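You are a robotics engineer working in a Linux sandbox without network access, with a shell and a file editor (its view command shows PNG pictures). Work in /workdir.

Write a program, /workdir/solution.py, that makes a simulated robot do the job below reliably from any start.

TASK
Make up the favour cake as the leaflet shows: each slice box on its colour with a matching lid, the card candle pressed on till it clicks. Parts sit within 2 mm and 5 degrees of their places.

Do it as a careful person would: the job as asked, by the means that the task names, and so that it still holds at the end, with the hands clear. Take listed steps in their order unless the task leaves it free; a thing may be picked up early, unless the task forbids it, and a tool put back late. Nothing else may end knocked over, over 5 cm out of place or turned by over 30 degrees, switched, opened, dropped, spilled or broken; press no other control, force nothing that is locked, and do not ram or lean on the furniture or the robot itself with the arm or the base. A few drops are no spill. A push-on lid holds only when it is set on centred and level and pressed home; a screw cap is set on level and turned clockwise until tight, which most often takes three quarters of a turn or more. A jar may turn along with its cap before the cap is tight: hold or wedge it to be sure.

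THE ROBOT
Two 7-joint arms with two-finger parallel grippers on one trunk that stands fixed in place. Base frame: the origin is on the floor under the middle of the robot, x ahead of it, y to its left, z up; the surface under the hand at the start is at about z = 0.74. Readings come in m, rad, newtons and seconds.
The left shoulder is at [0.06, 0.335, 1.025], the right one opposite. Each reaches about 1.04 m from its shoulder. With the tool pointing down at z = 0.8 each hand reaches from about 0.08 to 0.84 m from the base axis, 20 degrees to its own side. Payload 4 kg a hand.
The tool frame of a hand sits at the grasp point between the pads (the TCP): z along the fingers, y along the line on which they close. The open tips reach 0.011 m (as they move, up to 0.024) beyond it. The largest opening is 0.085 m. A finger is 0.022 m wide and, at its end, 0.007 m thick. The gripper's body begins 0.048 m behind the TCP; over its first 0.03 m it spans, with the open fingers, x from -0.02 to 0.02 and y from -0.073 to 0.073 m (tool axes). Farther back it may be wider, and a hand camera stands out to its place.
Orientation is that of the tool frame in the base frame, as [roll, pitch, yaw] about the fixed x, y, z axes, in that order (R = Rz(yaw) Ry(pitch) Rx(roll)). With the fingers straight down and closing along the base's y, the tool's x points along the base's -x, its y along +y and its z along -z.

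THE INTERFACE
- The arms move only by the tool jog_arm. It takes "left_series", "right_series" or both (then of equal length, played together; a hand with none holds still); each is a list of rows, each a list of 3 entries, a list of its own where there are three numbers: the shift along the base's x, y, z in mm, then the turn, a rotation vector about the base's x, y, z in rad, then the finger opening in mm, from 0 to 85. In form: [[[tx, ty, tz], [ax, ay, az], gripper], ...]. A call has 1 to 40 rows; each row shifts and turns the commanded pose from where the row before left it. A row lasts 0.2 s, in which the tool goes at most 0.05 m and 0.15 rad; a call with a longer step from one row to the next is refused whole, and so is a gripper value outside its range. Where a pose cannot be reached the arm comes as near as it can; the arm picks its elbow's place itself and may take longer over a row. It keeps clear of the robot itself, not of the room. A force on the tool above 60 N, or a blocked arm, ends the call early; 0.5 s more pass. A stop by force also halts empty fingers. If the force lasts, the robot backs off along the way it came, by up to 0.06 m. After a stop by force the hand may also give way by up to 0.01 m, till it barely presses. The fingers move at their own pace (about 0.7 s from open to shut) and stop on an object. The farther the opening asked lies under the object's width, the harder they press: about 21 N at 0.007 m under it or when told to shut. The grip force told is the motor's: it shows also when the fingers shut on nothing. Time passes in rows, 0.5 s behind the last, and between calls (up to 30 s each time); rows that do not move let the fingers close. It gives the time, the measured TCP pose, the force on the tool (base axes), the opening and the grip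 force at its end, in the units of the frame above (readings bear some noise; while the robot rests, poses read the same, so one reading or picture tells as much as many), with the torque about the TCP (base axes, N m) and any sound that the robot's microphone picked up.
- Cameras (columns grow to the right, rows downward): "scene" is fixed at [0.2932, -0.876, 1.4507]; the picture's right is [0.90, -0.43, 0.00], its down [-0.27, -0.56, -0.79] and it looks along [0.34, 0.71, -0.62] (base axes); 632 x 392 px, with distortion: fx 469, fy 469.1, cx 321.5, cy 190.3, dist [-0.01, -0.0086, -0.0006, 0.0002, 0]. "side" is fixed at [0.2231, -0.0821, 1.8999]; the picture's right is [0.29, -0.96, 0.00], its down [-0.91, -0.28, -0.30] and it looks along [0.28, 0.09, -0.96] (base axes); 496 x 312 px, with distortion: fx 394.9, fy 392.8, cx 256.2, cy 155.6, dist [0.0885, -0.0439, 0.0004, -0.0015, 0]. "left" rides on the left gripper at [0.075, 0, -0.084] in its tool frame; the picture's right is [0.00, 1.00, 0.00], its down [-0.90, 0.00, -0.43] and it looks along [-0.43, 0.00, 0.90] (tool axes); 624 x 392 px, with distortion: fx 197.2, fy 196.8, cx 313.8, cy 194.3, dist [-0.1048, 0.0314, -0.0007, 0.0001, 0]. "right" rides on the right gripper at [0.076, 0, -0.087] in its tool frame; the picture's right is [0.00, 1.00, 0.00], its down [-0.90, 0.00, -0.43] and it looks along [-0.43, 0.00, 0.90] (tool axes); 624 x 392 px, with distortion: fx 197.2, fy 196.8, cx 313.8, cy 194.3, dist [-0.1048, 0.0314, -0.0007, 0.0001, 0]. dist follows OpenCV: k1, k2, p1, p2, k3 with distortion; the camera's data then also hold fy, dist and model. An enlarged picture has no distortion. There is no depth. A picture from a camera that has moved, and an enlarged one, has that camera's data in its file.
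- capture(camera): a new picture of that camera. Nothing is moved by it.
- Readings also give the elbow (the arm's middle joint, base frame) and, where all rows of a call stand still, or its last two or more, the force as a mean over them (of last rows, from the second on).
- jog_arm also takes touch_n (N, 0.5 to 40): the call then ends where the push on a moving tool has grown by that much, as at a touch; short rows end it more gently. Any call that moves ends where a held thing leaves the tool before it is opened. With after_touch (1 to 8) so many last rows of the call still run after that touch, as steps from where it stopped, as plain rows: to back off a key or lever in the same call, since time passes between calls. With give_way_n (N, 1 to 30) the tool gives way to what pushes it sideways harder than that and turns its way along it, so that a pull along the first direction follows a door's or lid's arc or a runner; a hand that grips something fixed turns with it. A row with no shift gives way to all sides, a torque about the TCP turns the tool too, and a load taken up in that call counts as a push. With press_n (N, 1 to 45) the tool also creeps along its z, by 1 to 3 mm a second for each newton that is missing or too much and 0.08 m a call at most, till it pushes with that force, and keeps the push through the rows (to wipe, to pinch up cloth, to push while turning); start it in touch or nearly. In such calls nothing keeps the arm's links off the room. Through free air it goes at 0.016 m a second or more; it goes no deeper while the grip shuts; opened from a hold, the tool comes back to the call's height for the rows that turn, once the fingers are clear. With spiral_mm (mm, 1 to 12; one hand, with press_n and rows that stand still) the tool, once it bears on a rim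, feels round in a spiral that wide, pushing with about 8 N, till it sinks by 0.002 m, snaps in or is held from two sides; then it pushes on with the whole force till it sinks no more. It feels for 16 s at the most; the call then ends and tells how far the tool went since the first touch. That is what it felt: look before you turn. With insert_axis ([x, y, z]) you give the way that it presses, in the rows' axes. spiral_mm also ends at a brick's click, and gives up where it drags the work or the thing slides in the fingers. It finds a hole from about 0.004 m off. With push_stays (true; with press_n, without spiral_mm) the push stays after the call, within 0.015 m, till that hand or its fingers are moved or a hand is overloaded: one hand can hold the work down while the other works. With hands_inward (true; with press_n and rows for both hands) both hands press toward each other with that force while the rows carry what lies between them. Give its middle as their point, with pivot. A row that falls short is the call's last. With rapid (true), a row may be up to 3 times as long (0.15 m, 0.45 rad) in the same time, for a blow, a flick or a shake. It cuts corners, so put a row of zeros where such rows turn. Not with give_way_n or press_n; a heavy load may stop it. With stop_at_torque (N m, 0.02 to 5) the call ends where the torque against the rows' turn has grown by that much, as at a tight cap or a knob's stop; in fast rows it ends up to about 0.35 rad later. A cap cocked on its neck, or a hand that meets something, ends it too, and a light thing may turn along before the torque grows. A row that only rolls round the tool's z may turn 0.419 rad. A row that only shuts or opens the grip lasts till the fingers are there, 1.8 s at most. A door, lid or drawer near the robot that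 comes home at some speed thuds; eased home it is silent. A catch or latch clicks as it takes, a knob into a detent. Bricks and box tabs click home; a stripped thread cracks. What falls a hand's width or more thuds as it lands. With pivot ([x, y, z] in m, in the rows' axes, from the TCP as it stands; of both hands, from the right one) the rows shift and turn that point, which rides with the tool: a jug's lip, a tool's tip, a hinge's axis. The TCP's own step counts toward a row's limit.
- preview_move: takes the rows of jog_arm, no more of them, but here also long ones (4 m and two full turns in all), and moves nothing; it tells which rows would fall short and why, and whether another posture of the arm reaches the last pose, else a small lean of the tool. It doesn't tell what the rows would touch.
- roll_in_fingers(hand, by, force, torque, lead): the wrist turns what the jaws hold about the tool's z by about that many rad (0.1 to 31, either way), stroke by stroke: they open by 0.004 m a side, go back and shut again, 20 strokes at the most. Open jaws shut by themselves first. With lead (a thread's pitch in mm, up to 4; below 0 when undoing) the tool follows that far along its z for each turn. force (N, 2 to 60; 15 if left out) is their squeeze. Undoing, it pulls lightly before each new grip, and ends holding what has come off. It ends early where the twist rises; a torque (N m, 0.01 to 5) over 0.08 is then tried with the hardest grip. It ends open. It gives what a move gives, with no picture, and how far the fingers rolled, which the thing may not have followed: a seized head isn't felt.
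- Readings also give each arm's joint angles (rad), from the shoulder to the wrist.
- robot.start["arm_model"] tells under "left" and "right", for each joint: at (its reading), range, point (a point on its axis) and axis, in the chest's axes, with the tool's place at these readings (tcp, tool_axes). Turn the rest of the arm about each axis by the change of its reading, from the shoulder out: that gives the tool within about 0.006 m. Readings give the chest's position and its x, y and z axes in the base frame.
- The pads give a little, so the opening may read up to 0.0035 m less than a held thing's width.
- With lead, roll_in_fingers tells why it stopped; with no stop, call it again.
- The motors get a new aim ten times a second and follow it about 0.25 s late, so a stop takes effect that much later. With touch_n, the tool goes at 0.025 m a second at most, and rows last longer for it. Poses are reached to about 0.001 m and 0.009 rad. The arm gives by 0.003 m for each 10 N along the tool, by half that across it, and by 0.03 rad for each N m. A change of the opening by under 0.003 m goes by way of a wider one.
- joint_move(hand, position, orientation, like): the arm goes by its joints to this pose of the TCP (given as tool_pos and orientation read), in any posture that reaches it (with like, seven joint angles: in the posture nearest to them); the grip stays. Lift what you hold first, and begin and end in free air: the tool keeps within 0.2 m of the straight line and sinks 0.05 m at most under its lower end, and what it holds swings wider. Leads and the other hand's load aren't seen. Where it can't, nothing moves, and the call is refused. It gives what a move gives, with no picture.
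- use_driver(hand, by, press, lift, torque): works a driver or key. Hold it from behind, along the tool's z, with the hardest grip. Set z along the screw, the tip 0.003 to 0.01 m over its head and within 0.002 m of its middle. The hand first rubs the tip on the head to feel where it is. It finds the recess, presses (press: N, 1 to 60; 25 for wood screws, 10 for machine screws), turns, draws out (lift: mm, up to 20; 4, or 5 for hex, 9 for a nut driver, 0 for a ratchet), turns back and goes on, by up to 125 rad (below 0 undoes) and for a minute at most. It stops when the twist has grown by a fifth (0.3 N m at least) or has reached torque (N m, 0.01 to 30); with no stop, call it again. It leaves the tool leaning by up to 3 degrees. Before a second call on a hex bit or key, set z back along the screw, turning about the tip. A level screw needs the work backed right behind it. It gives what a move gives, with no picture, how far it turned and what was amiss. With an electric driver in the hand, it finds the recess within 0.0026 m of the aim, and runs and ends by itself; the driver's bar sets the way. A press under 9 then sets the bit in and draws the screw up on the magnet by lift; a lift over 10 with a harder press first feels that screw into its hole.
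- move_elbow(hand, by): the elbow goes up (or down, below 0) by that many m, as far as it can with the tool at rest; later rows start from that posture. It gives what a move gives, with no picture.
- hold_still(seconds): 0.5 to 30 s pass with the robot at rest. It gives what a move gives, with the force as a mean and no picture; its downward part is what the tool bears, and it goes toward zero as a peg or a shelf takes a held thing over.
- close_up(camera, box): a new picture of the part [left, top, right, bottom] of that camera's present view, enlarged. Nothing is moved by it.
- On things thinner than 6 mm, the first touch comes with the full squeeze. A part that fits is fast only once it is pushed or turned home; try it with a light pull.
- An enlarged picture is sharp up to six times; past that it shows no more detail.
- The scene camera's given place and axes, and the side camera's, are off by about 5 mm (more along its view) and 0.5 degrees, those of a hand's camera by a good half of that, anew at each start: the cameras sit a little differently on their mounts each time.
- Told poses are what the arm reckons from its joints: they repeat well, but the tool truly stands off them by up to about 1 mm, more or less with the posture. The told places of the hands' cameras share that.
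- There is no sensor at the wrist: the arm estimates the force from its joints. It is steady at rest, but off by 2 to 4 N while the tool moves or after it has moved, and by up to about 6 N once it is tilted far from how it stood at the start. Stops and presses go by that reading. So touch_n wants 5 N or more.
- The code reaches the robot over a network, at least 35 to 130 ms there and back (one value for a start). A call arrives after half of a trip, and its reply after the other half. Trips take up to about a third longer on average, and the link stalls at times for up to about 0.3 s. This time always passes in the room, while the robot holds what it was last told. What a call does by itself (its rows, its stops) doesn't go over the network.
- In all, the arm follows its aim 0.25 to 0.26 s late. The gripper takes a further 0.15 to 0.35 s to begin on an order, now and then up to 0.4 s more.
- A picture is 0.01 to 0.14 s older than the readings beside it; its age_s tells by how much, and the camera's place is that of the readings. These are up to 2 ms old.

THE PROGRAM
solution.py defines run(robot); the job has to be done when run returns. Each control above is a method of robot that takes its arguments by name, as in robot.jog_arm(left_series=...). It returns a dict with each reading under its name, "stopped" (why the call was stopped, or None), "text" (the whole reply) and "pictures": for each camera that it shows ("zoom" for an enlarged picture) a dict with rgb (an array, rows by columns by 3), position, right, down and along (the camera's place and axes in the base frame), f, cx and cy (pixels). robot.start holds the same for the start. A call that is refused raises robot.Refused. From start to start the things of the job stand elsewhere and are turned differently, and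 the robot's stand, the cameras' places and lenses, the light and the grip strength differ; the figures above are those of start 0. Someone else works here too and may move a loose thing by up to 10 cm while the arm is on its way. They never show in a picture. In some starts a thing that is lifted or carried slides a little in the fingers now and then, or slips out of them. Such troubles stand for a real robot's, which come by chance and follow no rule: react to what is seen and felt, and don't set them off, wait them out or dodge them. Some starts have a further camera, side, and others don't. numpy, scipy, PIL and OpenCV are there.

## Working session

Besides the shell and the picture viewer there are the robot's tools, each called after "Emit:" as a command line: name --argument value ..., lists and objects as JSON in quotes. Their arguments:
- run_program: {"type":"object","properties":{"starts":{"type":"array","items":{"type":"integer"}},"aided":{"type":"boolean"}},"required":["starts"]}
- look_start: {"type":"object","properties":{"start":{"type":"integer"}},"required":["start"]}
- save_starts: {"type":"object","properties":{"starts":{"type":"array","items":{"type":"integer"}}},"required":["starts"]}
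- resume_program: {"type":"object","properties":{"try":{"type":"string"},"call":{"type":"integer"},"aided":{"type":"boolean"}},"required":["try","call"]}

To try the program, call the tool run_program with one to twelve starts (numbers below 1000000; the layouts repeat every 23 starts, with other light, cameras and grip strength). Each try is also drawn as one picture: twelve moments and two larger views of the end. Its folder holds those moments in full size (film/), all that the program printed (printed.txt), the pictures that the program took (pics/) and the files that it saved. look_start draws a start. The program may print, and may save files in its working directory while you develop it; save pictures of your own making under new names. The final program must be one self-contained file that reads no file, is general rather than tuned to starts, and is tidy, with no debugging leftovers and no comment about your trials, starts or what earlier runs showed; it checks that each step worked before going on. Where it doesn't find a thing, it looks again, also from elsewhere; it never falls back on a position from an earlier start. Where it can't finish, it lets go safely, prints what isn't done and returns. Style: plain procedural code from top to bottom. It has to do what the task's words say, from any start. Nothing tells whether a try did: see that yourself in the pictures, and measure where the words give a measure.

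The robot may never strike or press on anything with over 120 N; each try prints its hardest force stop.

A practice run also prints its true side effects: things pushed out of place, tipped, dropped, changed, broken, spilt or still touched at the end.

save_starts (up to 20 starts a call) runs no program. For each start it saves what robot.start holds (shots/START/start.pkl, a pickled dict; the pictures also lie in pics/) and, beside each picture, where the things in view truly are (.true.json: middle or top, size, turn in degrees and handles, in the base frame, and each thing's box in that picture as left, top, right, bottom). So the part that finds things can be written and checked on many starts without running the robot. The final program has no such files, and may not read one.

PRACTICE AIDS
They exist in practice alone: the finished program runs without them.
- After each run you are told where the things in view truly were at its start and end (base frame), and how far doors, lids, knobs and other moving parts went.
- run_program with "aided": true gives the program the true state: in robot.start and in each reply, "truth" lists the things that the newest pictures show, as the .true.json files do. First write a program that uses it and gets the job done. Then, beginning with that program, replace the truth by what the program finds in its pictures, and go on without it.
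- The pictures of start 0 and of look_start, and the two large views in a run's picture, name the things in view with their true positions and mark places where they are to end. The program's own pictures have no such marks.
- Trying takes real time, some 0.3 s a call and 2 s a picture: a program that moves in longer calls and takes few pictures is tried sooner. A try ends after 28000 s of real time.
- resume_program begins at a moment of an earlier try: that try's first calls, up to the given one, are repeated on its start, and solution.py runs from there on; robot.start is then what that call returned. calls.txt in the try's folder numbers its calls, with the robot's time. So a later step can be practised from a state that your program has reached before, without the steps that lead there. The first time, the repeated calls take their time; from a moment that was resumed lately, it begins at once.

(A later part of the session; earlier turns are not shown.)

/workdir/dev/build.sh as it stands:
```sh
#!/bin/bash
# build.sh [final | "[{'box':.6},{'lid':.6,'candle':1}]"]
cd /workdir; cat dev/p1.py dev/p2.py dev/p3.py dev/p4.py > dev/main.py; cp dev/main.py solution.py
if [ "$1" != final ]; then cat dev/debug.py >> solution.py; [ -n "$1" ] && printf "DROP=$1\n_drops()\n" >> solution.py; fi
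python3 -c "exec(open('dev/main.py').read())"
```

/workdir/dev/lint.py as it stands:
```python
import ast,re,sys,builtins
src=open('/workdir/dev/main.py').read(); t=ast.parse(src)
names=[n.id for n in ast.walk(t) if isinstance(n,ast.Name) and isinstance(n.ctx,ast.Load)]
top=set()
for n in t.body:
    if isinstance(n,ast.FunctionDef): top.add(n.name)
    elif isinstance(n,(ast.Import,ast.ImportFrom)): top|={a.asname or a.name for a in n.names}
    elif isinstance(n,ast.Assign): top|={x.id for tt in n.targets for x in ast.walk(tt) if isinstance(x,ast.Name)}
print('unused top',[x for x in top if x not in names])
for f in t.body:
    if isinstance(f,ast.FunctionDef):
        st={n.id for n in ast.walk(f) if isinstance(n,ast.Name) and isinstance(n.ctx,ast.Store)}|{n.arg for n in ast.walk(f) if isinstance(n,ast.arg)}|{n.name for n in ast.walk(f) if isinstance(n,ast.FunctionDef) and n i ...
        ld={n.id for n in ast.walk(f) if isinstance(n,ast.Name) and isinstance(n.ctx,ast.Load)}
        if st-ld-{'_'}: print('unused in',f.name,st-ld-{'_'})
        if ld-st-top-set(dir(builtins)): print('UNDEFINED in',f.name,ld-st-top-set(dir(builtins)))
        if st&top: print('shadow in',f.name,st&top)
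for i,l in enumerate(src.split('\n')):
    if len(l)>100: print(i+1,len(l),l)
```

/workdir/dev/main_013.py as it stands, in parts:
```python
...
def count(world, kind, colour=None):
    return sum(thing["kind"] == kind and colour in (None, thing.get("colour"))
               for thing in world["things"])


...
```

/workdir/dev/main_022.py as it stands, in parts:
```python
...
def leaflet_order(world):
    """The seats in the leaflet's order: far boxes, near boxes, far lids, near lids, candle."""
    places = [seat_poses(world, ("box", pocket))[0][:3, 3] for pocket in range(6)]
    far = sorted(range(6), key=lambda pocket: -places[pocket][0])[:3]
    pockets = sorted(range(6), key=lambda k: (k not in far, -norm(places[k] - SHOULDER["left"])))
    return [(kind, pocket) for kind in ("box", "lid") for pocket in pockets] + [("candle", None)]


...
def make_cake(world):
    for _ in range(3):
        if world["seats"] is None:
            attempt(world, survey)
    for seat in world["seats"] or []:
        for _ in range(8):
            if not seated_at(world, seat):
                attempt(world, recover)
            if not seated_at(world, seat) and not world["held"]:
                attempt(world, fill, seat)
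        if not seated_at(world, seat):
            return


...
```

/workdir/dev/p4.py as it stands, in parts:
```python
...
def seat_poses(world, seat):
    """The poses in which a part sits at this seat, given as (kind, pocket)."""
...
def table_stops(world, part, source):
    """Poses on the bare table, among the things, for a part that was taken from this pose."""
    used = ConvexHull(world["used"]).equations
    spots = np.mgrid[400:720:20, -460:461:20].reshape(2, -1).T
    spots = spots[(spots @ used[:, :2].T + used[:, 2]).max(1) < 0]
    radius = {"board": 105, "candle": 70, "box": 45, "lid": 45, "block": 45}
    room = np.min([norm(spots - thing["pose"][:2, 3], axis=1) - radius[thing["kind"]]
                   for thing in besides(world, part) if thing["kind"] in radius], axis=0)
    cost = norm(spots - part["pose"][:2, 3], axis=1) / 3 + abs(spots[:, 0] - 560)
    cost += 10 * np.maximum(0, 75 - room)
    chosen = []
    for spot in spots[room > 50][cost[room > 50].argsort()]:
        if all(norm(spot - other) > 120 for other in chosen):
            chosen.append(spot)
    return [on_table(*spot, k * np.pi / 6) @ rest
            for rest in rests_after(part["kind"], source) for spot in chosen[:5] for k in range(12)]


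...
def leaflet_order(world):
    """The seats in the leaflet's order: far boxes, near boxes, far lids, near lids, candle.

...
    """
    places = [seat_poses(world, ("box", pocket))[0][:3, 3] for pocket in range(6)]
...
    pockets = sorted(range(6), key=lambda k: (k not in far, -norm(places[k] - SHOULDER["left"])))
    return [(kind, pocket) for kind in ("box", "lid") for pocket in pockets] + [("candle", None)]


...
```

View /workdir/out/leaflet.png

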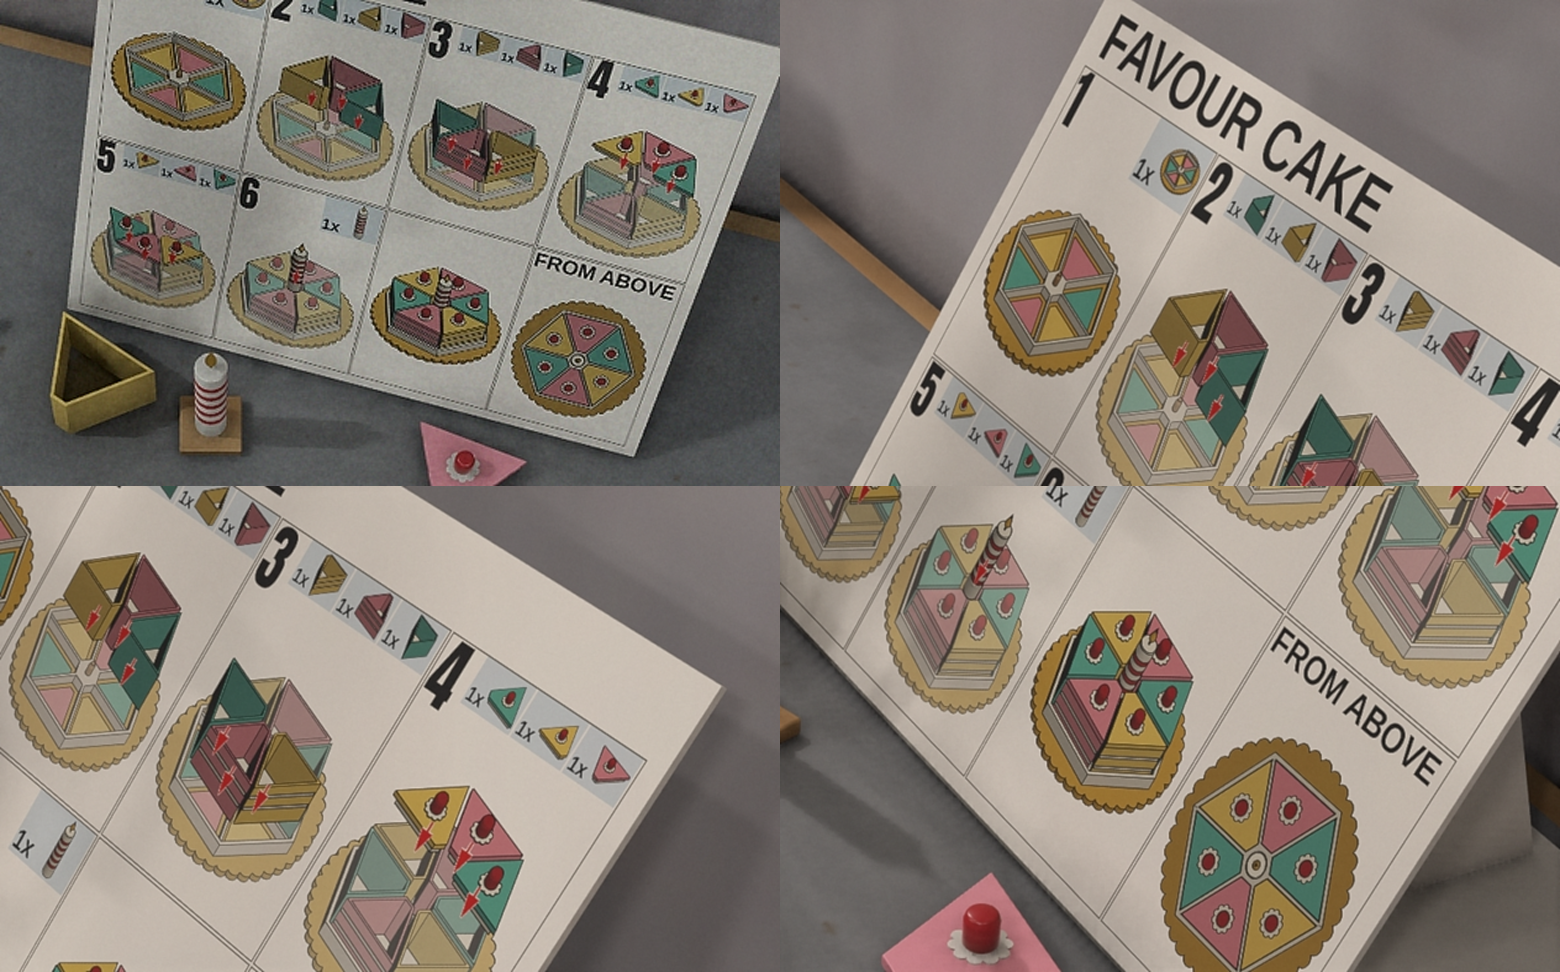

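```bash
cd /workdir && python3 - <<'E'
s=open('dev/p4.py').read()
a='''    """The seats in the leaflet's order: far boxes, near boxes, far lids, near lids, candle."""
    places = [seat_poses(world, ("box", pocket))[0][:3, 3] for pocket in range(6)]
    far = sorted(range(6), key=lambda pocket: -places[pocket][0])[:3]
'''
b='''    """The seats in the leaflet's order: far boxes, near boxes, far lids, near lids, candle.

    The far half is the farther pink pocket with its two neighbours.
    """
    places = [seat_poses(world, ("box", pocket))[0][:3, 3] for pocket in range(6)]
    pink = max((k for k in range(6) if world["colours"][k] == "pink"), key=lambda k: places[k][0])
    far = [(pink + k) % 6 for k in (-1, 0, 1)]
'''
assert s.count(a)==1
s=s.replace(a,b)
a='''        for _ in range(8):
            if not seated_at'''
assert s.count(a)==1
s=s.replace(a,a.replace('range(8)','range(12)'))
open('dev/p4.py','w').write(s)
E
dev/build.sh final && python3 dev/lint.py; diff dev/main_022.py solution.py; wc -l solution.py; grep -n -i -E "truth|debug|open\(|pickle|imwrite|trial|\bstart [0-9]|run [0-9]|print\(" solution.py
```

```text
unused top ['run']
UNDEFINED in attempt {'trouble'}
1545c1545,1548
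<     """The seats in the leaflet's order: far boxes, near boxes, far lids, near lids, candle."""
---
>     """The seats in the leaflet's order: far boxes, near boxes, far lids, near lids, candle.
> 
>     The far half is the farther pink pocket with its two neighbours.
>     """
1547c1550,1551
<     far = sorted(range(6), key=lambda pocket: -places[pocket][0])[:3]
---
>     pink = max((k for k in range(6) if world["colours"][k] == "pink"), key=lambda k: places[k][0])
>     far = [(pink + k) % 6 for k in (-1, 0, 1)]
1643c1647
<         for _ in range(8):
---
>         for _ in range(12):
1675 solution.py
412:        trial = [dict(thing, pose=motion @ thing["pose"]) for thing in things]
413:        points, directions = visible_edges(view, trial, others)
613:        trials = states + jitter * (scale, scale, 2.5, 0.04, 0.04, 0.03)
614:        merit = merits(trials.reshape(-1, 6), width * scale).reshape(24, -1)
615:        states = trials[merit.argmax(0), np.arange(len(states))]
1639:        print("setback:", trouble)
1671:        print("not done: the board and all its parts could not be found")
1675:    print("not done: " + ", ".join(unseated) if unseated else "the cake is made up")
```

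Emit:
run_program --starts '[2012,2013,2014,2015,2016,2017,2018,2019,2020,2021,2022,2023]' --aided false

```text
start 2012: the program ran to its end; ended at 527 s after 278 calls; force stops 0; side effects: none; picture: runs/024_start2012/film.png
truly, at the start (base frame, m): cake board middle [0.655, -0.068, 0.754], turned -89.0 degrees; pink slice box middle [0.476, -0.039, 0.762], turned 63.0 degrees; pink slice lid middle [0.727, -0.466, 0.754], turned -161.0 degrees; yellow slice box middle [0.625, 0.264, 0.762], turned -116.0 degrees; yellow slice lid middle [0.45, -0.235, 0.754], turned -36.0 degrees; teal slice box middle [0.407, 0.151, 0.762], turned -104.0 degrees; teal slice lid middle [0.618, -0.359, 0.754], turned -161.0 degrees; pink slice box middle [0.669, 0.146, 0.762], turned 79.0 degrees; pink slice lid middle [0.856, -0.399, 0.754], turned -31.0 degrees; yellow slice box middle [0.527, 0.143, 0.762], turned -158.0 degrees; yellow slice lid middle [0.741, -0.275, 0.754], turned -35.0 degrees; teal slice box middle [0.762, 0.308, 0.762], turned 75.0 degrees; teal slice lid middle [0.479, -0.349, 0.754], turned -76.0 degrees; card candle middle [0.792, 0.102, 0.8], turned -119.0 degrees; peg block middle [0.792, 0.102, 0.75], turned -119.0 degrees
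truly, at the end (base frame, m): cake board middle [0.654, -0.068, 0.754], turned -89.0 degrees; pink slice box middle [0.699, -0.066, 0.768], turned -89.0 degrees; pink slice lid middle [0.7, -0.066, 0.798], turned -89.0 degrees; yellow slice box middle [0.633, -0.107, 0.768], turned 152.0 degrees; yellow slice lid middle [0.677, -0.029, 0.798], turned -29.0 degrees; teal slice box middle [0.678, -0.106, 0.768], turned -149.0 degrees; teal slice lid middle [0.678, -0.106, 0.798], turned -149.0 degrees; pink slice box middle [0.609, -0.069, 0.768], turned 92.0 degrees; pink slice lid middle [0.609, -0.07, 0.798], turned 92.0 degrees; yellow slice box middle [0.677, -0.028, 0.768], turned -29.0 degrees; yellow slice lid middle [0.633, -0.107, 0.798], turned 152.0 degrees; teal slice box middle [0.631, -0.029, 0.768], turned 32.0 degrees; teal slice lid middle [0.631, -0.029, 0.798], turned 32.0 degrees; card candle middle [0.654, -0.068, 0.809], turned -118.0 degrees; brass button middle [0.553, 0.64, 0.746], turned -90.0 degrees; long divider middle [0.617, 0.665, 0.766], turned -90.0 degrees
setback: the pink box slipped out of the fingers
the cake is made up

start 2013: the program ran to its end; ended at 486 s after 267 calls; force stops 0; side effects: none; picture: runs/024_start2013/film.png
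truly, at the start (base frame, m): cake board middle [0.665, 0.03, 0.754], turned -90.0 degrees; pink slice box middle [0.497, -0.036, 0.762], turned -166.0 degrees; pink slice lid middle [0.76, -0.369, 0.754], turned 149.0 degrees; yellow slice box middle [0.761, 0.205, 0.762], turned 67.0 degrees; yellow slice lid middle [0.482, -0.195, 0.754], turned -88.0 degrees; teal slice box middle [0.625, 0.421, 0.762], turned -3.0 degrees; teal slice lid middle [0.642, -0.131, 0.754], turned 102.0 degrees; pink slice box middle [0.509, 0.207, 0.762], turned -140.0 degrees; pink slice lid middle [0.506, -0.33, 0.754], turned -86.0 degrees; yellow slice box middle [0.493, 0.379, 0.762], turned 115.0 degrees; yellow slice lid middle [0.778, -0.199, 0.754], turned -43.0 degrees; teal slice box middle [0.762, 0.344, 0.762], turned -27.0 degrees; teal slice lid middle [0.635, -0.242, 0.754], turned 119.0 degrees; card candle middle [0.825, 0.022, 0.8], turned -83.0 degrees; peg block middle [0.825, 0.022, 0.75], turned -83.0 degrees
truly, at the end (base frame, m): cake board middle [0.665, 0.03, 0.754], turned -90.0 degrees; pink slice box middle [0.71, 0.03, 0.768], turned -90.0 degrees; pink slice lid middle [0.71, 0.03, 0.798], turned -90.0 degrees; yellow slice box middle [0.688, 0.07, 0.768], turned -30.0 degrees; yellow slice lid middle [0.688, 0.07, 0.798], turned -30.0 degrees; teal slice box middle [0.688, -0.008, 0.768], turned -150.0 degrees; teal slice lid middle [0.643, 0.07, 0.798], turned 30.0 degrees; pink slice box middle [0.62, 0.031, 0.768], turned 90.0 degrees; pink slice lid middle [0.62, 0.031, 0.798], turned 90.0 degrees; yellow slice box middle [0.643, -0.008, 0.768], turned 150.0 degrees; yellow slice lid middle [0.643, -0.008, 0.798], turned 150.0 degrees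; teal slice box middle [0.643, 0.07, 0.768], turned 30.0 degrees; teal slice lid middle [0.688, -0.008, 0.798], turned -150.0 degrees; card candle middle [0.665, 0.03, 0.809], turned -39.0 degrees; brass button middle [0.553, 0.74, 0.746], turned -90.0 degrees; long divider middle [0.617, 0.765, 0.766], turned -90.0 degrees
the cake is made up

start 2014: the program ran to its end; ended at 540 s after 276 calls; force stops 0; side effects: none; picture: runs/024_start2014/film.png
truly, at the start (base frame, m): cake board middle [0.482, 0.017, 0.754], turned 95.0 degrees; pink slice box middle [0.527, 0.225, 0.762], turned 176.0 degrees; pink slice lid middle [0.728, -0.228, 0.754], turned -75.0 degrees; yellow slice box middle [0.861, 0.378, 0.762], turned 85.0 degrees; yellow slice lid middle [0.702, -0.358, 0.754], turned 101.0 degrees; teal slice box middle [0.389, 0.242, 0.762], turned 82.0 degrees; teal slice lid middle [0.609, -0.152, 0.754], turned -11.0 degrees; pink slice box middle [0.724, 0.187, 0.762], turned 123.0 degrees; pink slice lid middle [0.468, -0.16, 0.754], turned -39.0 degrees; yellow slice box middle [0.51, 0.368, 0.762], turned -51.0 degrees; yellow slice lid middle [0.737, -0.042, 0.754], turned 102.0 degrees; teal slice box middle [0.738, 0.383, 0.762], turned -44.0 degrees; teal slice lid middle [0.522, -0.345, 0.754], turned -6.0 degrees; card candle middle [0.734, 0.054, 0.8], turned -87.0 degrees; peg block middle [0.734, 0.054, 0.75], turned -87.0 degrees
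truly, at the end (base frame, m): cake board middle [0.481, 0.017, 0.754], turned 94.0 degrees; pink slice box middle [0.526, 0.021, 0.768], turned -85.0 degrees; pink slice lid middle [0.436, 0.013, 0.798], turned 94.0 degrees; yellow slice box middle [0.461, -0.023, 0.768], turned 155.0 degrees; yellow slice lid middle [0.501, 0.058, 0.798], turned -26.0 degrees; teal slice box middle [0.456, 0.055, 0.768], turned 35.0 degrees; teal slice lid middle [0.507, -0.02, 0.798], turned -146.0 degrees; pink slice box middle [0.437, 0.013, 0.768], turned 94.0 degrees; pink slice lid middle [0.526, 0.021, 0.798], turned -86.0 degrees; yellow slice box middle [0.501, 0.058, 0.768], turned -25.0 degrees; yellow slice lid middle [0.461, -0.023, 0.798], turned 155.0 degrees; teal slice box middle [0.507, -0.02, 0.768], turned -146.0 degrees; teal slice lid middle [0.457, 0.055, 0.798], turned 35.0 degrees; card candle middle [0.481, 0.017, 0.809], turned -83.0 degrees; brass button middle [0.503, 0.74, 0.746], turned -90.0 degrees; long divider middle [0.567, 0.765, 0.766], turned -90.0 degrees
setback: the yellow box is no longer where it was
the cake is made up

start 2015: the program ran to its end; ended at 466 s after 269 calls; force stops 0; side effects: none; picture: runs/024_start2015/film.png
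truly, at the start (base frame, m): cake board middle [0.615, -0.07, 0.754], turned -90.0 degrees; pink slice box middle [0.493, 0.145, 0.762], turned -146.0 degrees; pink slice lid middle [0.668, -0.411, 0.754], turned -2.0 degrees; yellow slice box middle [0.729, 0.256, 0.762], turned 149.0 degrees; yellow slice lid middle [0.495, -0.268, 0.754], turned -122.0 degrees; teal slice box middle [0.692, 0.102, 0.762], turned -145.0 degrees; teal slice lid middle [0.63, -0.283, 0.754], turned 87.0 degrees; pink slice box middle [0.447, 0.02, 0.762], turned 86.0 degrees; pink slice lid middle [0.447, -0.455, 0.754], turned -93.0 degrees; yellow slice box middle [0.503, 0.347, 0.762], turned 106.0 degrees; yellow slice lid middle [0.72, -0.26, 0.754], turned -95.0 degrees; teal slice box middle [0.628, 0.346, 0.762], turned 99.0 degrees; teal slice lid middle [0.796, -0.391, 0.754], turned 67.0 degrees; card candle middle [0.753, -0.045, 0.8], turned -87.0 degrees; peg block middle [0.753, -0.045, 0.75], turned -87.0 degrees
truly, at the end (base frame, m): cake board middle [0.615, -0.07, 0.754], turned -90.0 degrees; pink slice box middle [0.66, -0.07, 0.768], turned -90.0 degrees; pink slice lid middle [0.57, -0.071, 0.798], turned 91.0 degrees; yellow slice box middle [0.593, -0.109, 0.768], turned 150.0 degrees; yellow slice lid middle [0.594, -0.109, 0.798], turned 151.0 degrees; teal slice box middle [0.638, -0.109, 0.768], turned -150.0 degrees; teal slice lid middle [0.638, -0.109, 0.798], turned -149.0 degrees; pink slice box middle [0.571, -0.07, 0.768], turned 91.0 degrees; pink slice lid middle [0.66, -0.07, 0.798], turned -90.0 degrees; yellow slice box middle [0.638, -0.031, 0.768], turned -29.0 degrees; yellow slice lid middle [0.638, -0.031, 0.798], turned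 -29.0 degrees; teal slice box middle [0.592, -0.031, 0.768], turned 30.0 degrees; teal slice lid middle [0.593, -0.031, 0.798], turned 30.0 degrees; card candle middle [0.615, -0.07, 0.809], turned -88.0 degrees; brass button middle [0.503, 0.64, 0.746], turned -90.0 degrees; long divider middle [0.567, 0.665, 0.766], turned -90.0 degrees
the cake is made up

start 2016: the program ran to its end; ended at 555 s after 295 calls; force stops 0; side effects: none; picture: runs/024_start2016/film.png
truly, at the start (base frame, m): cake board middle [0.649, -0.074, 0.754], turned -91.0 degrees; pink slice box middle [0.44, -0.008, 0.762], turned -94.0 degrees; pink slice lid middle [0.76, -0.397, 0.754], turned -88.0 degrees; yellow slice box middle [0.694, 0.216, 0.762], turned -24.0 degrees; yellow slice lid middle [0.522, -0.295, 0.754], turned -12.0 degrees; teal slice box middle [0.93, 0.294, 0.762], turned 167.0 degrees; teal slice lid middle [0.928, -0.322, 0.754], turned 167.0 degrees; pink slice box middle [0.784, 0.33, 0.762], turned 90.0 degrees; pink slice lid middle [0.627, -0.523, 0.754], turned -150.0 degrees; yellow slice box middle [0.53, 0.117, 0.762], turned -17.0 degrees; yellow slice lid middle [0.654, -0.267, 0.754], turned 128.0 degrees; teal slice box middle [0.464, 0.299, 0.762], turned 28.0 degrees; teal slice lid middle [0.621, -0.398, 0.754], turned 85.0 degrees; card candle middle [0.809, -0.01, 0.8], turned -112.0 degrees; peg block middle [0.809, -0.01, 0.75], turned -112.0 degrees
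truly, at the end (base frame, m): cake board middle [0.65, -0.074, 0.754], turned -91.0 degrees; pink slice box middle [0.695, -0.075, 0.768], turned -91.0 degrees; pink slice lid middle [0.605, -0.073, 0.798], turned 89.0 degrees; yellow slice box middle [0.627, -0.112, 0.768], turned 149.0 degrees; yellow slice lid middle [0.626, -0.112, 0.798], turned 149.0 degrees; teal slice box middle [0.628, -0.034, 0.768], turned 29.0 degrees; teal slice lid middle [0.629, -0.034, 0.798], turned 29.0 degrees; pink slice box middle [0.605, -0.073, 0.768], turned 89.0 degrees; pink slice lid middle [0.695, -0.074, 0.798], turned -90.0 degrees; yellow slice box middle [0.673, -0.035, 0.768], turned -31.0 degrees; yellow slice lid middle [0.673, -0.035, 0.798], turned -31.0 degrees; teal slice box middle [0.672, -0.113, 0.768], turned -151.0 degrees; teal slice lid middle [0.672, -0.113, 0.798], turned -151.0 degrees; card candle middle [0.65, -0.074, 0.809], turned -68.0 degrees; brass button middle [0.553, 0.64, 0.746], turned -90.0 degrees; long divider middle [0.653, 0.665, 0.766], turned -90.0 degrees
the cake is made up

start 2017: the program ran to its end; ended at 580 s after 303 calls; force stops 0; side effects: none; picture: runs/024_start2017/film.png
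truly, at the start (base frame, m): cake board middle [0.665, 0.03, 0.754], turned -90.0 degrees; pink slice box middle [0.458, 0.123, 0.762], turned 14.0 degrees; pink slice lid middle [0.768, -0.281, 0.754], turned -104.0 degrees; yellow slice box middle [0.708, 0.281, 0.762], turned -80.0 degrees; yellow slice lid middle [0.469, 0.026, 0.754], turned 90.0 degrees; teal slice box middle [0.885, 0.379, 0.762], turned -148.0 degrees; teal slice lid middle [0.676, -0.298, 0.754], turned 85.0 degrees; pink slice box middle [0.752, 0.412, 0.762], turned -54.0 degrees; pink slice lid middle [0.726, -0.164, 0.754], turned -58.0 degrees; yellow slice box middle [0.607, 0.375, 0.762], turned 56.0 degrees; yellow slice lid middle [0.927, -0.284, 0.754], turned 92.0 degrees; teal slice box middle [0.42, 0.34, 0.762], turned -69.0 degrees; teal slice lid middle [0.579, -0.184, 0.754], turned -92.0 degrees; card candle middle [0.672, 0.182, 0.8], turned -84.0 degrees; peg block middle [0.672, 0.182, 0.75], turned -84.0 degrees
truly, at the end (base frame, m): cake board middle [0.665, 0.03, 0.754], turned -90.0 degrees; pink slice box middle [0.71, 0.031, 0.768], turned -90.0 degrees; pink slice lid middle [0.71, 0.031, 0.798], turned -90.0 degrees; yellow slice box middle [0.688, 0.069, 0.768], turned -30.0 degrees; yellow slice lid middle [0.688, 0.069, 0.798], turned -30.0 degrees; teal slice box middle [0.643, 0.07, 0.768], turned 30.0 degrees; teal slice lid middle [0.688, -0.008, 0.798], turned -150.0 degrees; pink slice box middle [0.62, 0.029, 0.768], turned 90.0 degrees; pink slice lid middle [0.621, 0.029, 0.798], turned 90.0 degrees; yellow slice box middle [0.643, -0.009, 0.768], turned 150.0 degrees; yellow slice lid middle [0.643, -0.009, 0.798], turned 151.0 degrees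; teal slice box middle [0.688, -0.009, 0.768], turned -150.0 degrees; teal slice lid middle [0.644, 0.07, 0.798], turned 30.0 degrees; card candle middle [0.665, 0.03, 0.809], turned -83.0 degrees; brass button middle [0.553, 0.74, 0.746], turned -90.0 degrees; long divider middle [0.617, 0.765, 0.766], turned -90.0 degrees
setback: the pink box slipped out of the fingers
the cake is made up

start 2018: the program ran to its end; ended at 503 s after 267 calls; force stops 0; side effects: none; picture: runs/024_start2018/film.png
truly, at the start (base frame, m): cake board middle [0.635, -0.035, 0.754], turned -77.0 degrees; pink slice box middle [0.579, 0.224, 0.762], turned -103.0 degrees; pink slice lid middle [0.947, -0.324, 0.754], turned 176.0 degrees; yellow slice box middle [0.753, 0.411, 0.762], turned 149.0 degrees; yellow slice lid middle [0.754, -0.347, 0.754], turned -76.0 degrees; teal slice box middle [0.749, 0.302, 0.762], turned 145.0 degrees; teal slice lid middle [0.623, -0.225, 0.754], turned 20.0 degrees; pink slice box middle [0.736, 0.168, 0.762], turned -28.0 degrees; pink slice lid middle [0.481, -0.257, 0.754], turned -128.0 degrees; yellow slice box middle [0.633, 0.401, 0.762], turned -69.0 degrees; yellow slice lid middle [0.839, -0.199, 0.754], turned -109.0 degrees; teal slice box middle [0.951, 0.346, 0.762], turned 141.0 degrees; teal slice lid middle [0.643, -0.45, 0.754], turned 17.0 degrees; card candle middle [0.833, 0.043, 0.8], turned -57.0 degrees
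truly, at the end (base frame, m): cake board middle [0.635, -0.035, 0.754], turned -77.0 degrees; pink slice box middle [0.678, -0.025, 0.768], turned -77.0 degrees; pink slice lid middle [0.591, -0.045, 0.798], turned 103.0 degrees; yellow slice box middle [0.622, -0.078, 0.768], turned 163.0 degrees; yellow slice lid middle [0.648, 0.008, 0.798], turned -16.0 degrees; teal slice box middle [0.665, -0.067, 0.768], turned -138.0 degrees; teal slice lid middle [0.665, -0.067, 0.798], turned -138.0 degrees; pink slice box middle [0.591, -0.045, 0.768], turned 103.0 degrees; pink slice lid middle [0.679, -0.025, 0.798], turned -77.0 degrees; yellow slice box middle [0.648, 0.008, 0.768], turned -17.0 degrees; yellow slice lid middle [0.621, -0.078, 0.798], turned 163.0 degrees; teal slice box middle [0.604, -0.002, 0.768], turned 42.0 degrees; teal slice lid middle [0.604, -0.001, 0.798], turned 42.0 degrees; card candle middle [0.635, -0.035, 0.809], turned -45.0 degrees; brass button middle [0.603, 0.69, 0.746], turned -90.0 degrees; long divider middle [0.667, 0.715, 0.766], turned -90.0 degrees
the cake is made up

start 2019: the program ran to its end; ended at 509 s after 282 calls; force stops 0; side effects: none; picture: runs/024_start2019/film.png
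truly, at the start (base frame, m): cake board middle [0.615, 0.08, 0.754], turned -90.0 degrees; pink slice box middle [0.739, 0.511, 0.762], turned -175.0 degrees; pink slice lid middle [0.872, -0.224, 0.754], turned 128.0 degrees; yellow slice box middle [0.678, 0.242, 0.762], turned -82.0 degrees; yellow slice lid middle [0.411, 0.042, 0.754], turned -153.0 degrees; teal slice box middle [0.646, 0.414, 0.762], turned -88.0 degrees; teal slice lid middle [0.427, -0.125, 0.754], turned 20.0 degrees; pink slice box middle [0.362, 0.183, 0.762], turned 31.0 degrees; pink slice lid middle [0.382, -0.255, 0.754], turned 77.0 degrees; yellow slice box middle [0.454, 0.426, 0.762], turned 80.0 degrees; yellow slice lid middle [0.576, -0.097, 0.754], turned -39.0 degrees; teal slice box middle [0.739, 0.359, 0.762], turned -168.0 degrees; teal slice lid middle [0.754, -0.18, 0.754], turned 15.0 degrees; card candle middle [0.759, 0.068, 0.8], turned -73.0 degrees; peg block middle [0.759, 0.068, 0.75], turned -73.0 degrees
truly, at the end (base frame, m): cake board middle [0.615, 0.08, 0.754], turned -90.0 degrees; pink slice box middle [0.571, 0.08, 0.768], turned 90.0 degrees; pink slice lid middle [0.571, 0.079, 0.798], turned 90.0 degrees; yellow slice box middle [0.637, 0.119, 0.768], turned -30.0 degrees; yellow slice lid middle [0.593, 0.041, 0.798], turned 151.0 degrees; teal slice box middle [0.593, 0.119, 0.768], turned 31.0 degrees; teal slice lid middle [0.638, 0.041, 0.798], turned -150.0 degrees; pink slice box middle [0.661, 0.08, 0.768], turned -90.0 degrees; pink slice lid middle [0.661, 0.08, 0.798], turned -90.0 degrees; yellow slice box middle [0.593, 0.041, 0.768], turned 151.0 degrees; yellow slice lid middle [0.638, 0.119, 0.798], turned -30.0 degrees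; teal slice box middle [0.638, 0.041, 0.768], turned -150.0 degrees; teal slice lid middle [0.593, 0.119, 0.798], turned 31.0 degrees; card candle middle [0.615, 0.08, 0.809], turned -72.0 degrees; long divider middle [0.567, 0.815, 0.766], turned -90.0 degrees; long divider middle [0.603, 0.815, 0.766], turned -90.0 degrees
the cake is made up

start 2020: the program ran to its end; ended at 469 s after 256 calls; force stops 0; side effects: none; picture: runs/024_start2020/film.png
truly, at the start (base frame, m): cake board middle [0.603, -0.063, 0.754], turned 97.0 degrees; pink slice box middle [0.454, 0.155, 0.762], turned -82.0 degrees; pink slice lid middle [0.659, -0.368, 0.754], turned 15.0 degrees; yellow slice box middle [0.785, 0.082, 0.762], turned 99.0 degrees; yellow slice lid middle [0.778, -0.221, 0.754], turned 114.0 degrees; teal slice box middle [0.693, 0.255, 0.762], turned 109.0 degrees; teal slice lid middle [0.65, -0.278, 0.754], turned -1.0 degrees; pink slice box middle [0.676, 0.125, 0.762], turned 92.0 degrees; pink slice lid middle [0.522, -0.317, 0.754], turned -44.0 degrees; yellow slice box middle [0.587, 0.251, 0.762], turned 143.0 degrees; yellow slice lid middle [0.772, -0.351, 0.754], turned -36.0 degrees; teal slice box middle [0.837, 0.265, 0.762], turned 160.0 degrees; teal slice lid middle [0.698, -0.509, 0.754], turned 116.0 degrees; card candle middle [0.823, -0.077, 0.8], turned -73.0 degrees
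truly, at the end (base frame, m): cake board middle [0.603, -0.063, 0.754], turned 97.0 degrees; pink slice box middle [0.648, -0.058, 0.768], turned -84.0 degrees; pink slice lid middle [0.559, -0.068, 0.798], turned 96.0 degrees; yellow slice box middle [0.585, -0.104, 0.768], turned 157.0 degrees; yellow slice lid middle [0.586, -0.104, 0.798], turned 157.0 degrees; teal slice box middle [0.631, -0.099, 0.768], turned -143.0 degrees; teal slice lid middle [0.631, -0.099, 0.798], turned -144.0 degrees; pink slice box middle [0.559, -0.068, 0.768], turned 97.0 degrees; pink slice lid middle [0.648, -0.058, 0.798], turned -83.0 degrees; yellow slice box middle [0.622, -0.021, 0.768], turned -23.0 degrees; yellow slice lid middle [0.623, -0.021, 0.798], turned -24.0 degrees; teal slice box middle [0.577, -0.026, 0.768], turned 37.0 degrees; teal slice lid middle [0.577, -0.026, 0.798], turned 37.0 degrees; card candle middle [0.603, -0.063, 0.809], turned -36.0 degrees; brass button middle [0.553, 0.64, 0.746], turned -90.0 degrees; long divider middle [0.617, 0.665, 0.766], turned -90.0 degrees
the cake is made up

start 2021: the program ran to its end; ended at 513 s after 279 calls; force stops 0; side effects: none; picture: runs/024_start2021/film.png
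truly, at the start (base frame, m): cake board middle [0.487, -0.123, 0.754], turned -36.0 degrees; pink slice box middle [0.509, 0.118, 0.762], turned 21.0 degrees; pink slice lid middle [0.739, -0.155, 0.754], turned -143.0 degrees; yellow slice box middle [0.73, 0.339, 0.762], turned -168.0 degrees; yellow slice lid middle [0.445, -0.337, 0.754], turned 12.0 degrees; teal slice box middle [0.712, 0.224, 0.762], turned 103.0 degrees; teal slice lid middle [0.557, -0.371, 0.754], turned -2.0 degrees; pink slice box middle [0.699, 0.118, 0.762], turned 83.0 degrees; pink slice lid middle [0.595, -0.546, 0.754], turned 58.0 degrees; yellow slice box middle [0.49, 0.286, 0.762], turned -15.0 degrees; yellow slice lid middle [0.84, -0.475, 0.754], turned -51.0 degrees; teal slice box middle [0.816, 0.209, 0.762], turned -31.0 degrees; teal slice lid middle [0.708, -0.327, 0.754], turned 37.0 degrees; card candle middle [0.757, 0.021, 0.8], turned -113.0 degrees
truly, at the end (base frame, m): cake board middle [0.487, -0.124, 0.754], turned -35.0 degrees; pink slice box middle [0.462, -0.16, 0.768], turned 145.0 degrees; pink slice lid middle [0.513, -0.087, 0.798], turned -35.0 degrees; yellow slice box middle [0.507, -0.164, 0.768], turned -156.0 degrees; yellow slice lid middle [0.469, -0.083, 0.798], turned 24.0 degrees; teal slice box middle [0.532, -0.128, 0.768], turned -95.0 degrees; teal slice lid middle [0.443, -0.12, 0.798], turned 84.0 degrees; pink slice box middle [0.513, -0.087, 0.768], turned -35.0 degrees; pink slice lid middle [0.462, -0.16, 0.798], turned 145.0 degrees; yellow slice box middle [0.469, -0.083, 0.768], turned 24.0 degrees; yellow slice lid middle [0.507, -0.164, 0.798], turned -156.0 degrees; teal slice box middle [0.443, -0.12, 0.768],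 turned 84.0 degrees; teal slice lid middle [0.532, -0.128, 0.798], turned -95.0 degrees; card candle middle [0.487, -0.124, 0.809], turned -59.0 degrees; brass button middle [0.553, 0.59, 0.746], turned -90.0 degrees; long divider middle [0.617, 0.615, 0.766], turned -90.0 degrees
the cake is made up

start 2022: the program ran to its end; ended at 561 s after 289 calls; force stops 0; side effects: none; picture: runs/024_start2022/film.png
truly, at the start (base frame, m): cake board middle [0.615, 0.03, 0.754], turned -90.0 degrees; pink slice box middle [0.406, 0.122, 0.762], turned 76.0 degrees; pink slice lid middle [0.391, -0.246, 0.754], turned -171.0 degrees; yellow slice box middle [0.73, 0.268, 0.762], turned 12.0 degrees; yellow slice lid middle [0.718, -0.189, 0.754], turned -95.0 degrees; teal slice box middle [0.571, 0.4, 0.762], turned 26.0 degrees; teal slice lid middle [0.788, -0.305, 0.754], turned 41.0 degrees; pink slice box middle [0.549, 0.209, 0.762], turned -41.0 degrees; pink slice lid middle [0.573, -0.129, 0.754], turned 171.0 degrees; yellow slice box middle [0.32, 0.242, 0.762], turned -8.0 degrees; yellow slice lid middle [0.397, 0.01, 0.754], turned -129.0 degrees; teal slice box middle [0.817, 0.369, 0.762], turned 116.0 degrees; teal slice lid middle [0.52, -0.4, 0.754], turned 137.0 degrees; card candle middle [0.761, 0.116, 0.8], turned -96.0 degrees; peg block middle [0.761, 0.116, 0.75], turned -96.0 degrees
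truly, at the end (base frame, m): cake board middle [0.615, 0.031, 0.754], turned -90.0 degrees; pink slice box middle [0.57, 0.031, 0.768], turned 90.0 degrees; pink slice lid middle [0.571, 0.031, 0.798], turned 90.0 degrees; yellow slice box middle [0.638, 0.07, 0.768], turned -31.0 degrees; yellow slice lid middle [0.638, 0.069, 0.798], turned -31.0 degrees; teal slice box middle [0.638, -0.009, 0.768], turned -149.0 degrees; teal slice lid middle [0.593, 0.069, 0.798], turned 30.0 degrees; pink slice box middle [0.66, 0.031, 0.768], turned -90.0 degrees; pink slice lid middle [0.661, 0.03, 0.798], turned -90.0 degrees; yellow slice box middle [0.593, -0.009, 0.768], turned 150.0 degrees; yellow slice lid middle [0.593, -0.009, 0.798], turned 150.0 degrees; teal slice box middle [0.593, 0.069, 0.768], turned 30.0 degrees; teal slice lid middle [0.638, -0.009, 0.798], turned -149.0 degrees; card candle middle [0.615, 0.031, 0.809], turned -96.0 degrees; brass button middle [0.503, 0.74, 0.746], turned -90.0 degrees; long divider middle [0.567, 0.765, 0.766], turned -90.0 degrees
the cake is made up

start 2023: the program ran to its end; ended at 492 s after 261 calls; force stops 0; side effects: none; picture: runs/024_start2023/film.png
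truly, at the start (base frame, m): cake board middle [0.684, -0.071, 0.754], turned -90.0 degrees; pink slice box middle [0.479, 0.045, 0.762], turned -91.0 degrees; pink slice lid middle [0.678, -0.48, 0.754], turned 177.0 degrees; yellow slice box middle [0.558, 0.316, 0.762], turned 105.0 degrees; yellow slice lid middle [0.584, -0.33, 0.754], turned -87.0 degrees; teal slice box middle [0.734, 0.344, 0.762], turned -15.0 degrees; teal slice lid middle [0.68, -0.26, 0.754], turned -4.0 degrees; pink slice box middle [0.72, 0.116, 0.762], turned -82.0 degrees; pink slice lid middle [0.733, -0.374, 0.754], turned -61.0 degrees; yellow slice box middle [0.584, 0.092, 0.762], turned -95.0 degrees; yellow slice lid middle [0.844, -0.264, 0.754], turned 72.0 degrees; teal slice box middle [0.897, 0.223, 0.762], turned -43.0 degrees; teal slice lid middle [0.568, -0.477, 0.754], turned -100.0 degrees; card candle middle [0.847, -0.072, 0.8], turned -85.0 degrees
truly, at the end (base frame, m): cake board middle [0.684, -0.071, 0.754], turned -89.0 degrees; pink slice box middle [0.73, -0.07, 0.768], turned -89.0 degrees; pink slice lid middle [0.64, -0.072, 0.798], turned 90.0 degrees; yellow slice box middle [0.663, -0.11, 0.768], turned 151.0 degrees; yellow slice lid middle [0.707, -0.031, 0.798], turned -30.0 degrees; teal slice box middle [0.708, -0.11, 0.768], turned -150.0 degrees; teal slice lid middle [0.662, -0.032, 0.798], turned 31.0 degrees; pink slice box middle [0.64, -0.072, 0.768], turned 90.0 degrees; pink slice lid middle [0.73, -0.07, 0.798], turned -89.0 degrees; yellow slice box middle [0.706, -0.032, 0.768], turned -30.0 degrees; yellow slice lid middle [0.663, -0.11, 0.798], turned 150.0 degrees; teal slice box middle [0.662, -0.032, 0.768], turned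 31.0 degrees; teal slice lid middle [0.708, -0.109, 0.798], turned -150.0 degrees; card candle middle [0.684, -0.071, 0.809], turned -55.0 degrees; brass button middle [0.603, 0.64, 0.746], turned -90.0 degrees; long divider middle [0.667, 0.665, 0.766], turned -90.0 degrees
the cake is made up
```

View /workdir/runs/024_start2012/film.png

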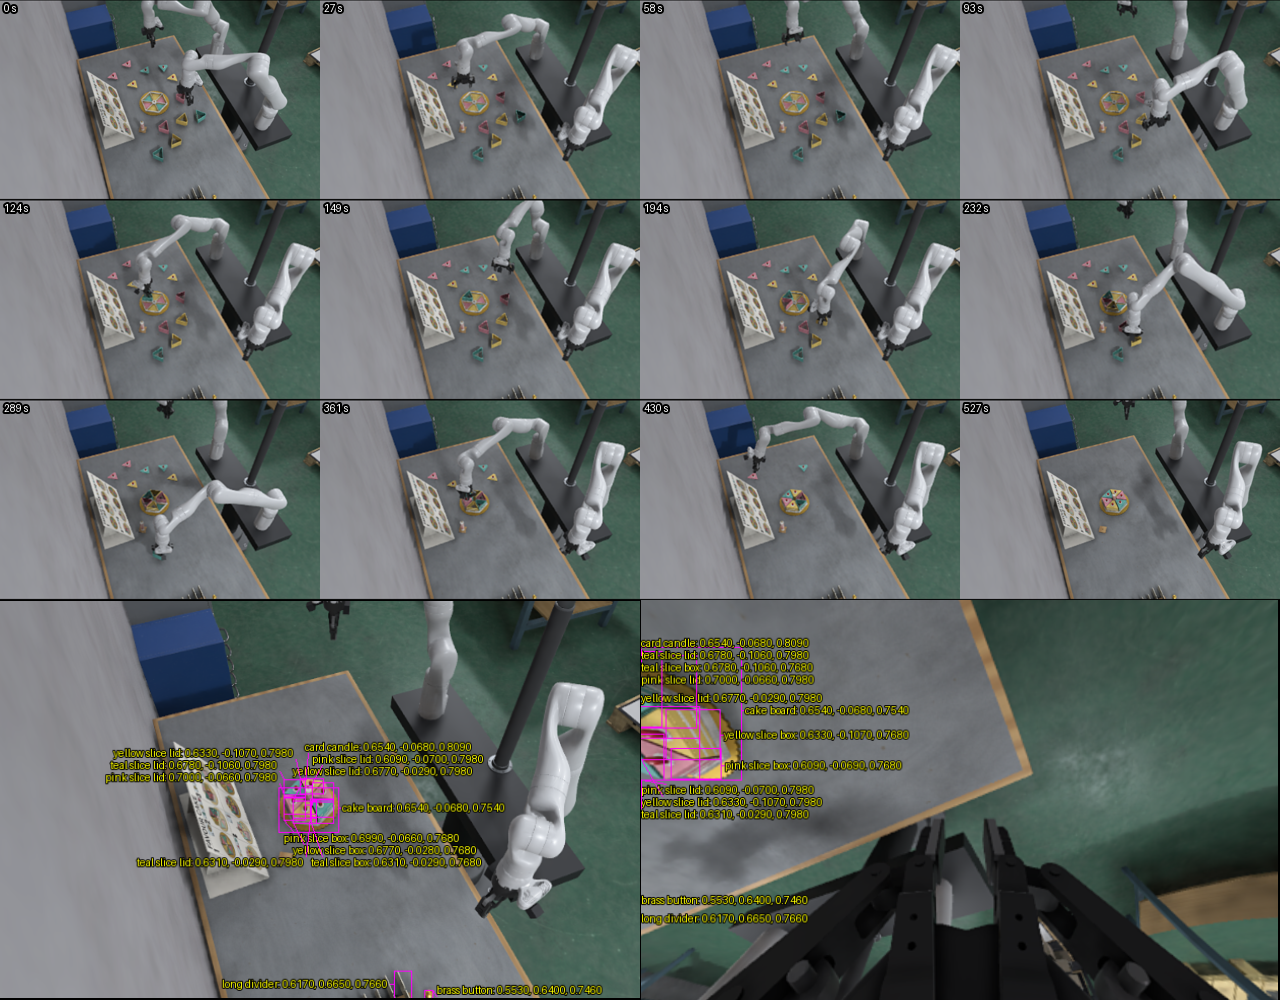

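```bash
cd /workdir; cp solution.py dev/final_024.py; ls runs/024_start2012; cat dev/st.py; tail -15 runs/024_start2012/calls.txt | cut -c1-260
```

```text
calls.txt
film
film.png
pics
printed.txt
solution.py
import glob,re,sys,pickle,numpy as np
for d in sorted(glob.glob('/workdir/runs/'+sys.argv[1])):
    L=open(d+'/log.txt').read()
    downs=[(m[1][0],float(m[2].split()[-1])) for m in re.finditer(r'DOWN (\w+) tool-goal \[(.*?)\]',L)]
    seated=[(m[1],eval(m[3])) for m in re.finditer(r"SEATED (\w+) (\(.*?\)) (\(.*\))",L)]
    e=np.array([[np.hypot(*s[0][:2]),abs(s[0][2]),np.abs(s[1][:2]).max()] for _,s in seated] or [[0,0,0]]).max(0)
    F=max(np.linalg.norm(eval(m[1])) for m in re.finditer(r' F (\[.*?\])',L))
    print(d.split('/')[-1],'downs',len(downs),[x for x in downs if x[1]>2.5],'seen err',e.round(1),'regrips',len(re.findall(r'PICK',L))-13,'maxF %.0f'%F,'sounds',re.findall(r"heard: ([a-z ]+)",L),'reach',L.count('out of reach'),re.findall(r'PRINT (.*)',L)[-1][:40])
264 499.7 s jog_arm
265 501.4 s jog_arm
266 505.9 s jog_arm
267 505.9 s close_up
268 507.9 s jog_arm
269 510.0 s jog_arm
270 510.1 s close_up
271 512.0 s jog_arm
272 515.2 s jog_arm
273 516.4 s jog_arm
274 517.7 s jog_arm
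275 517.8 s close_up
276 521.5 s jog_arm
277 521.5 s close_up
278 526.6 s jog_arm
```

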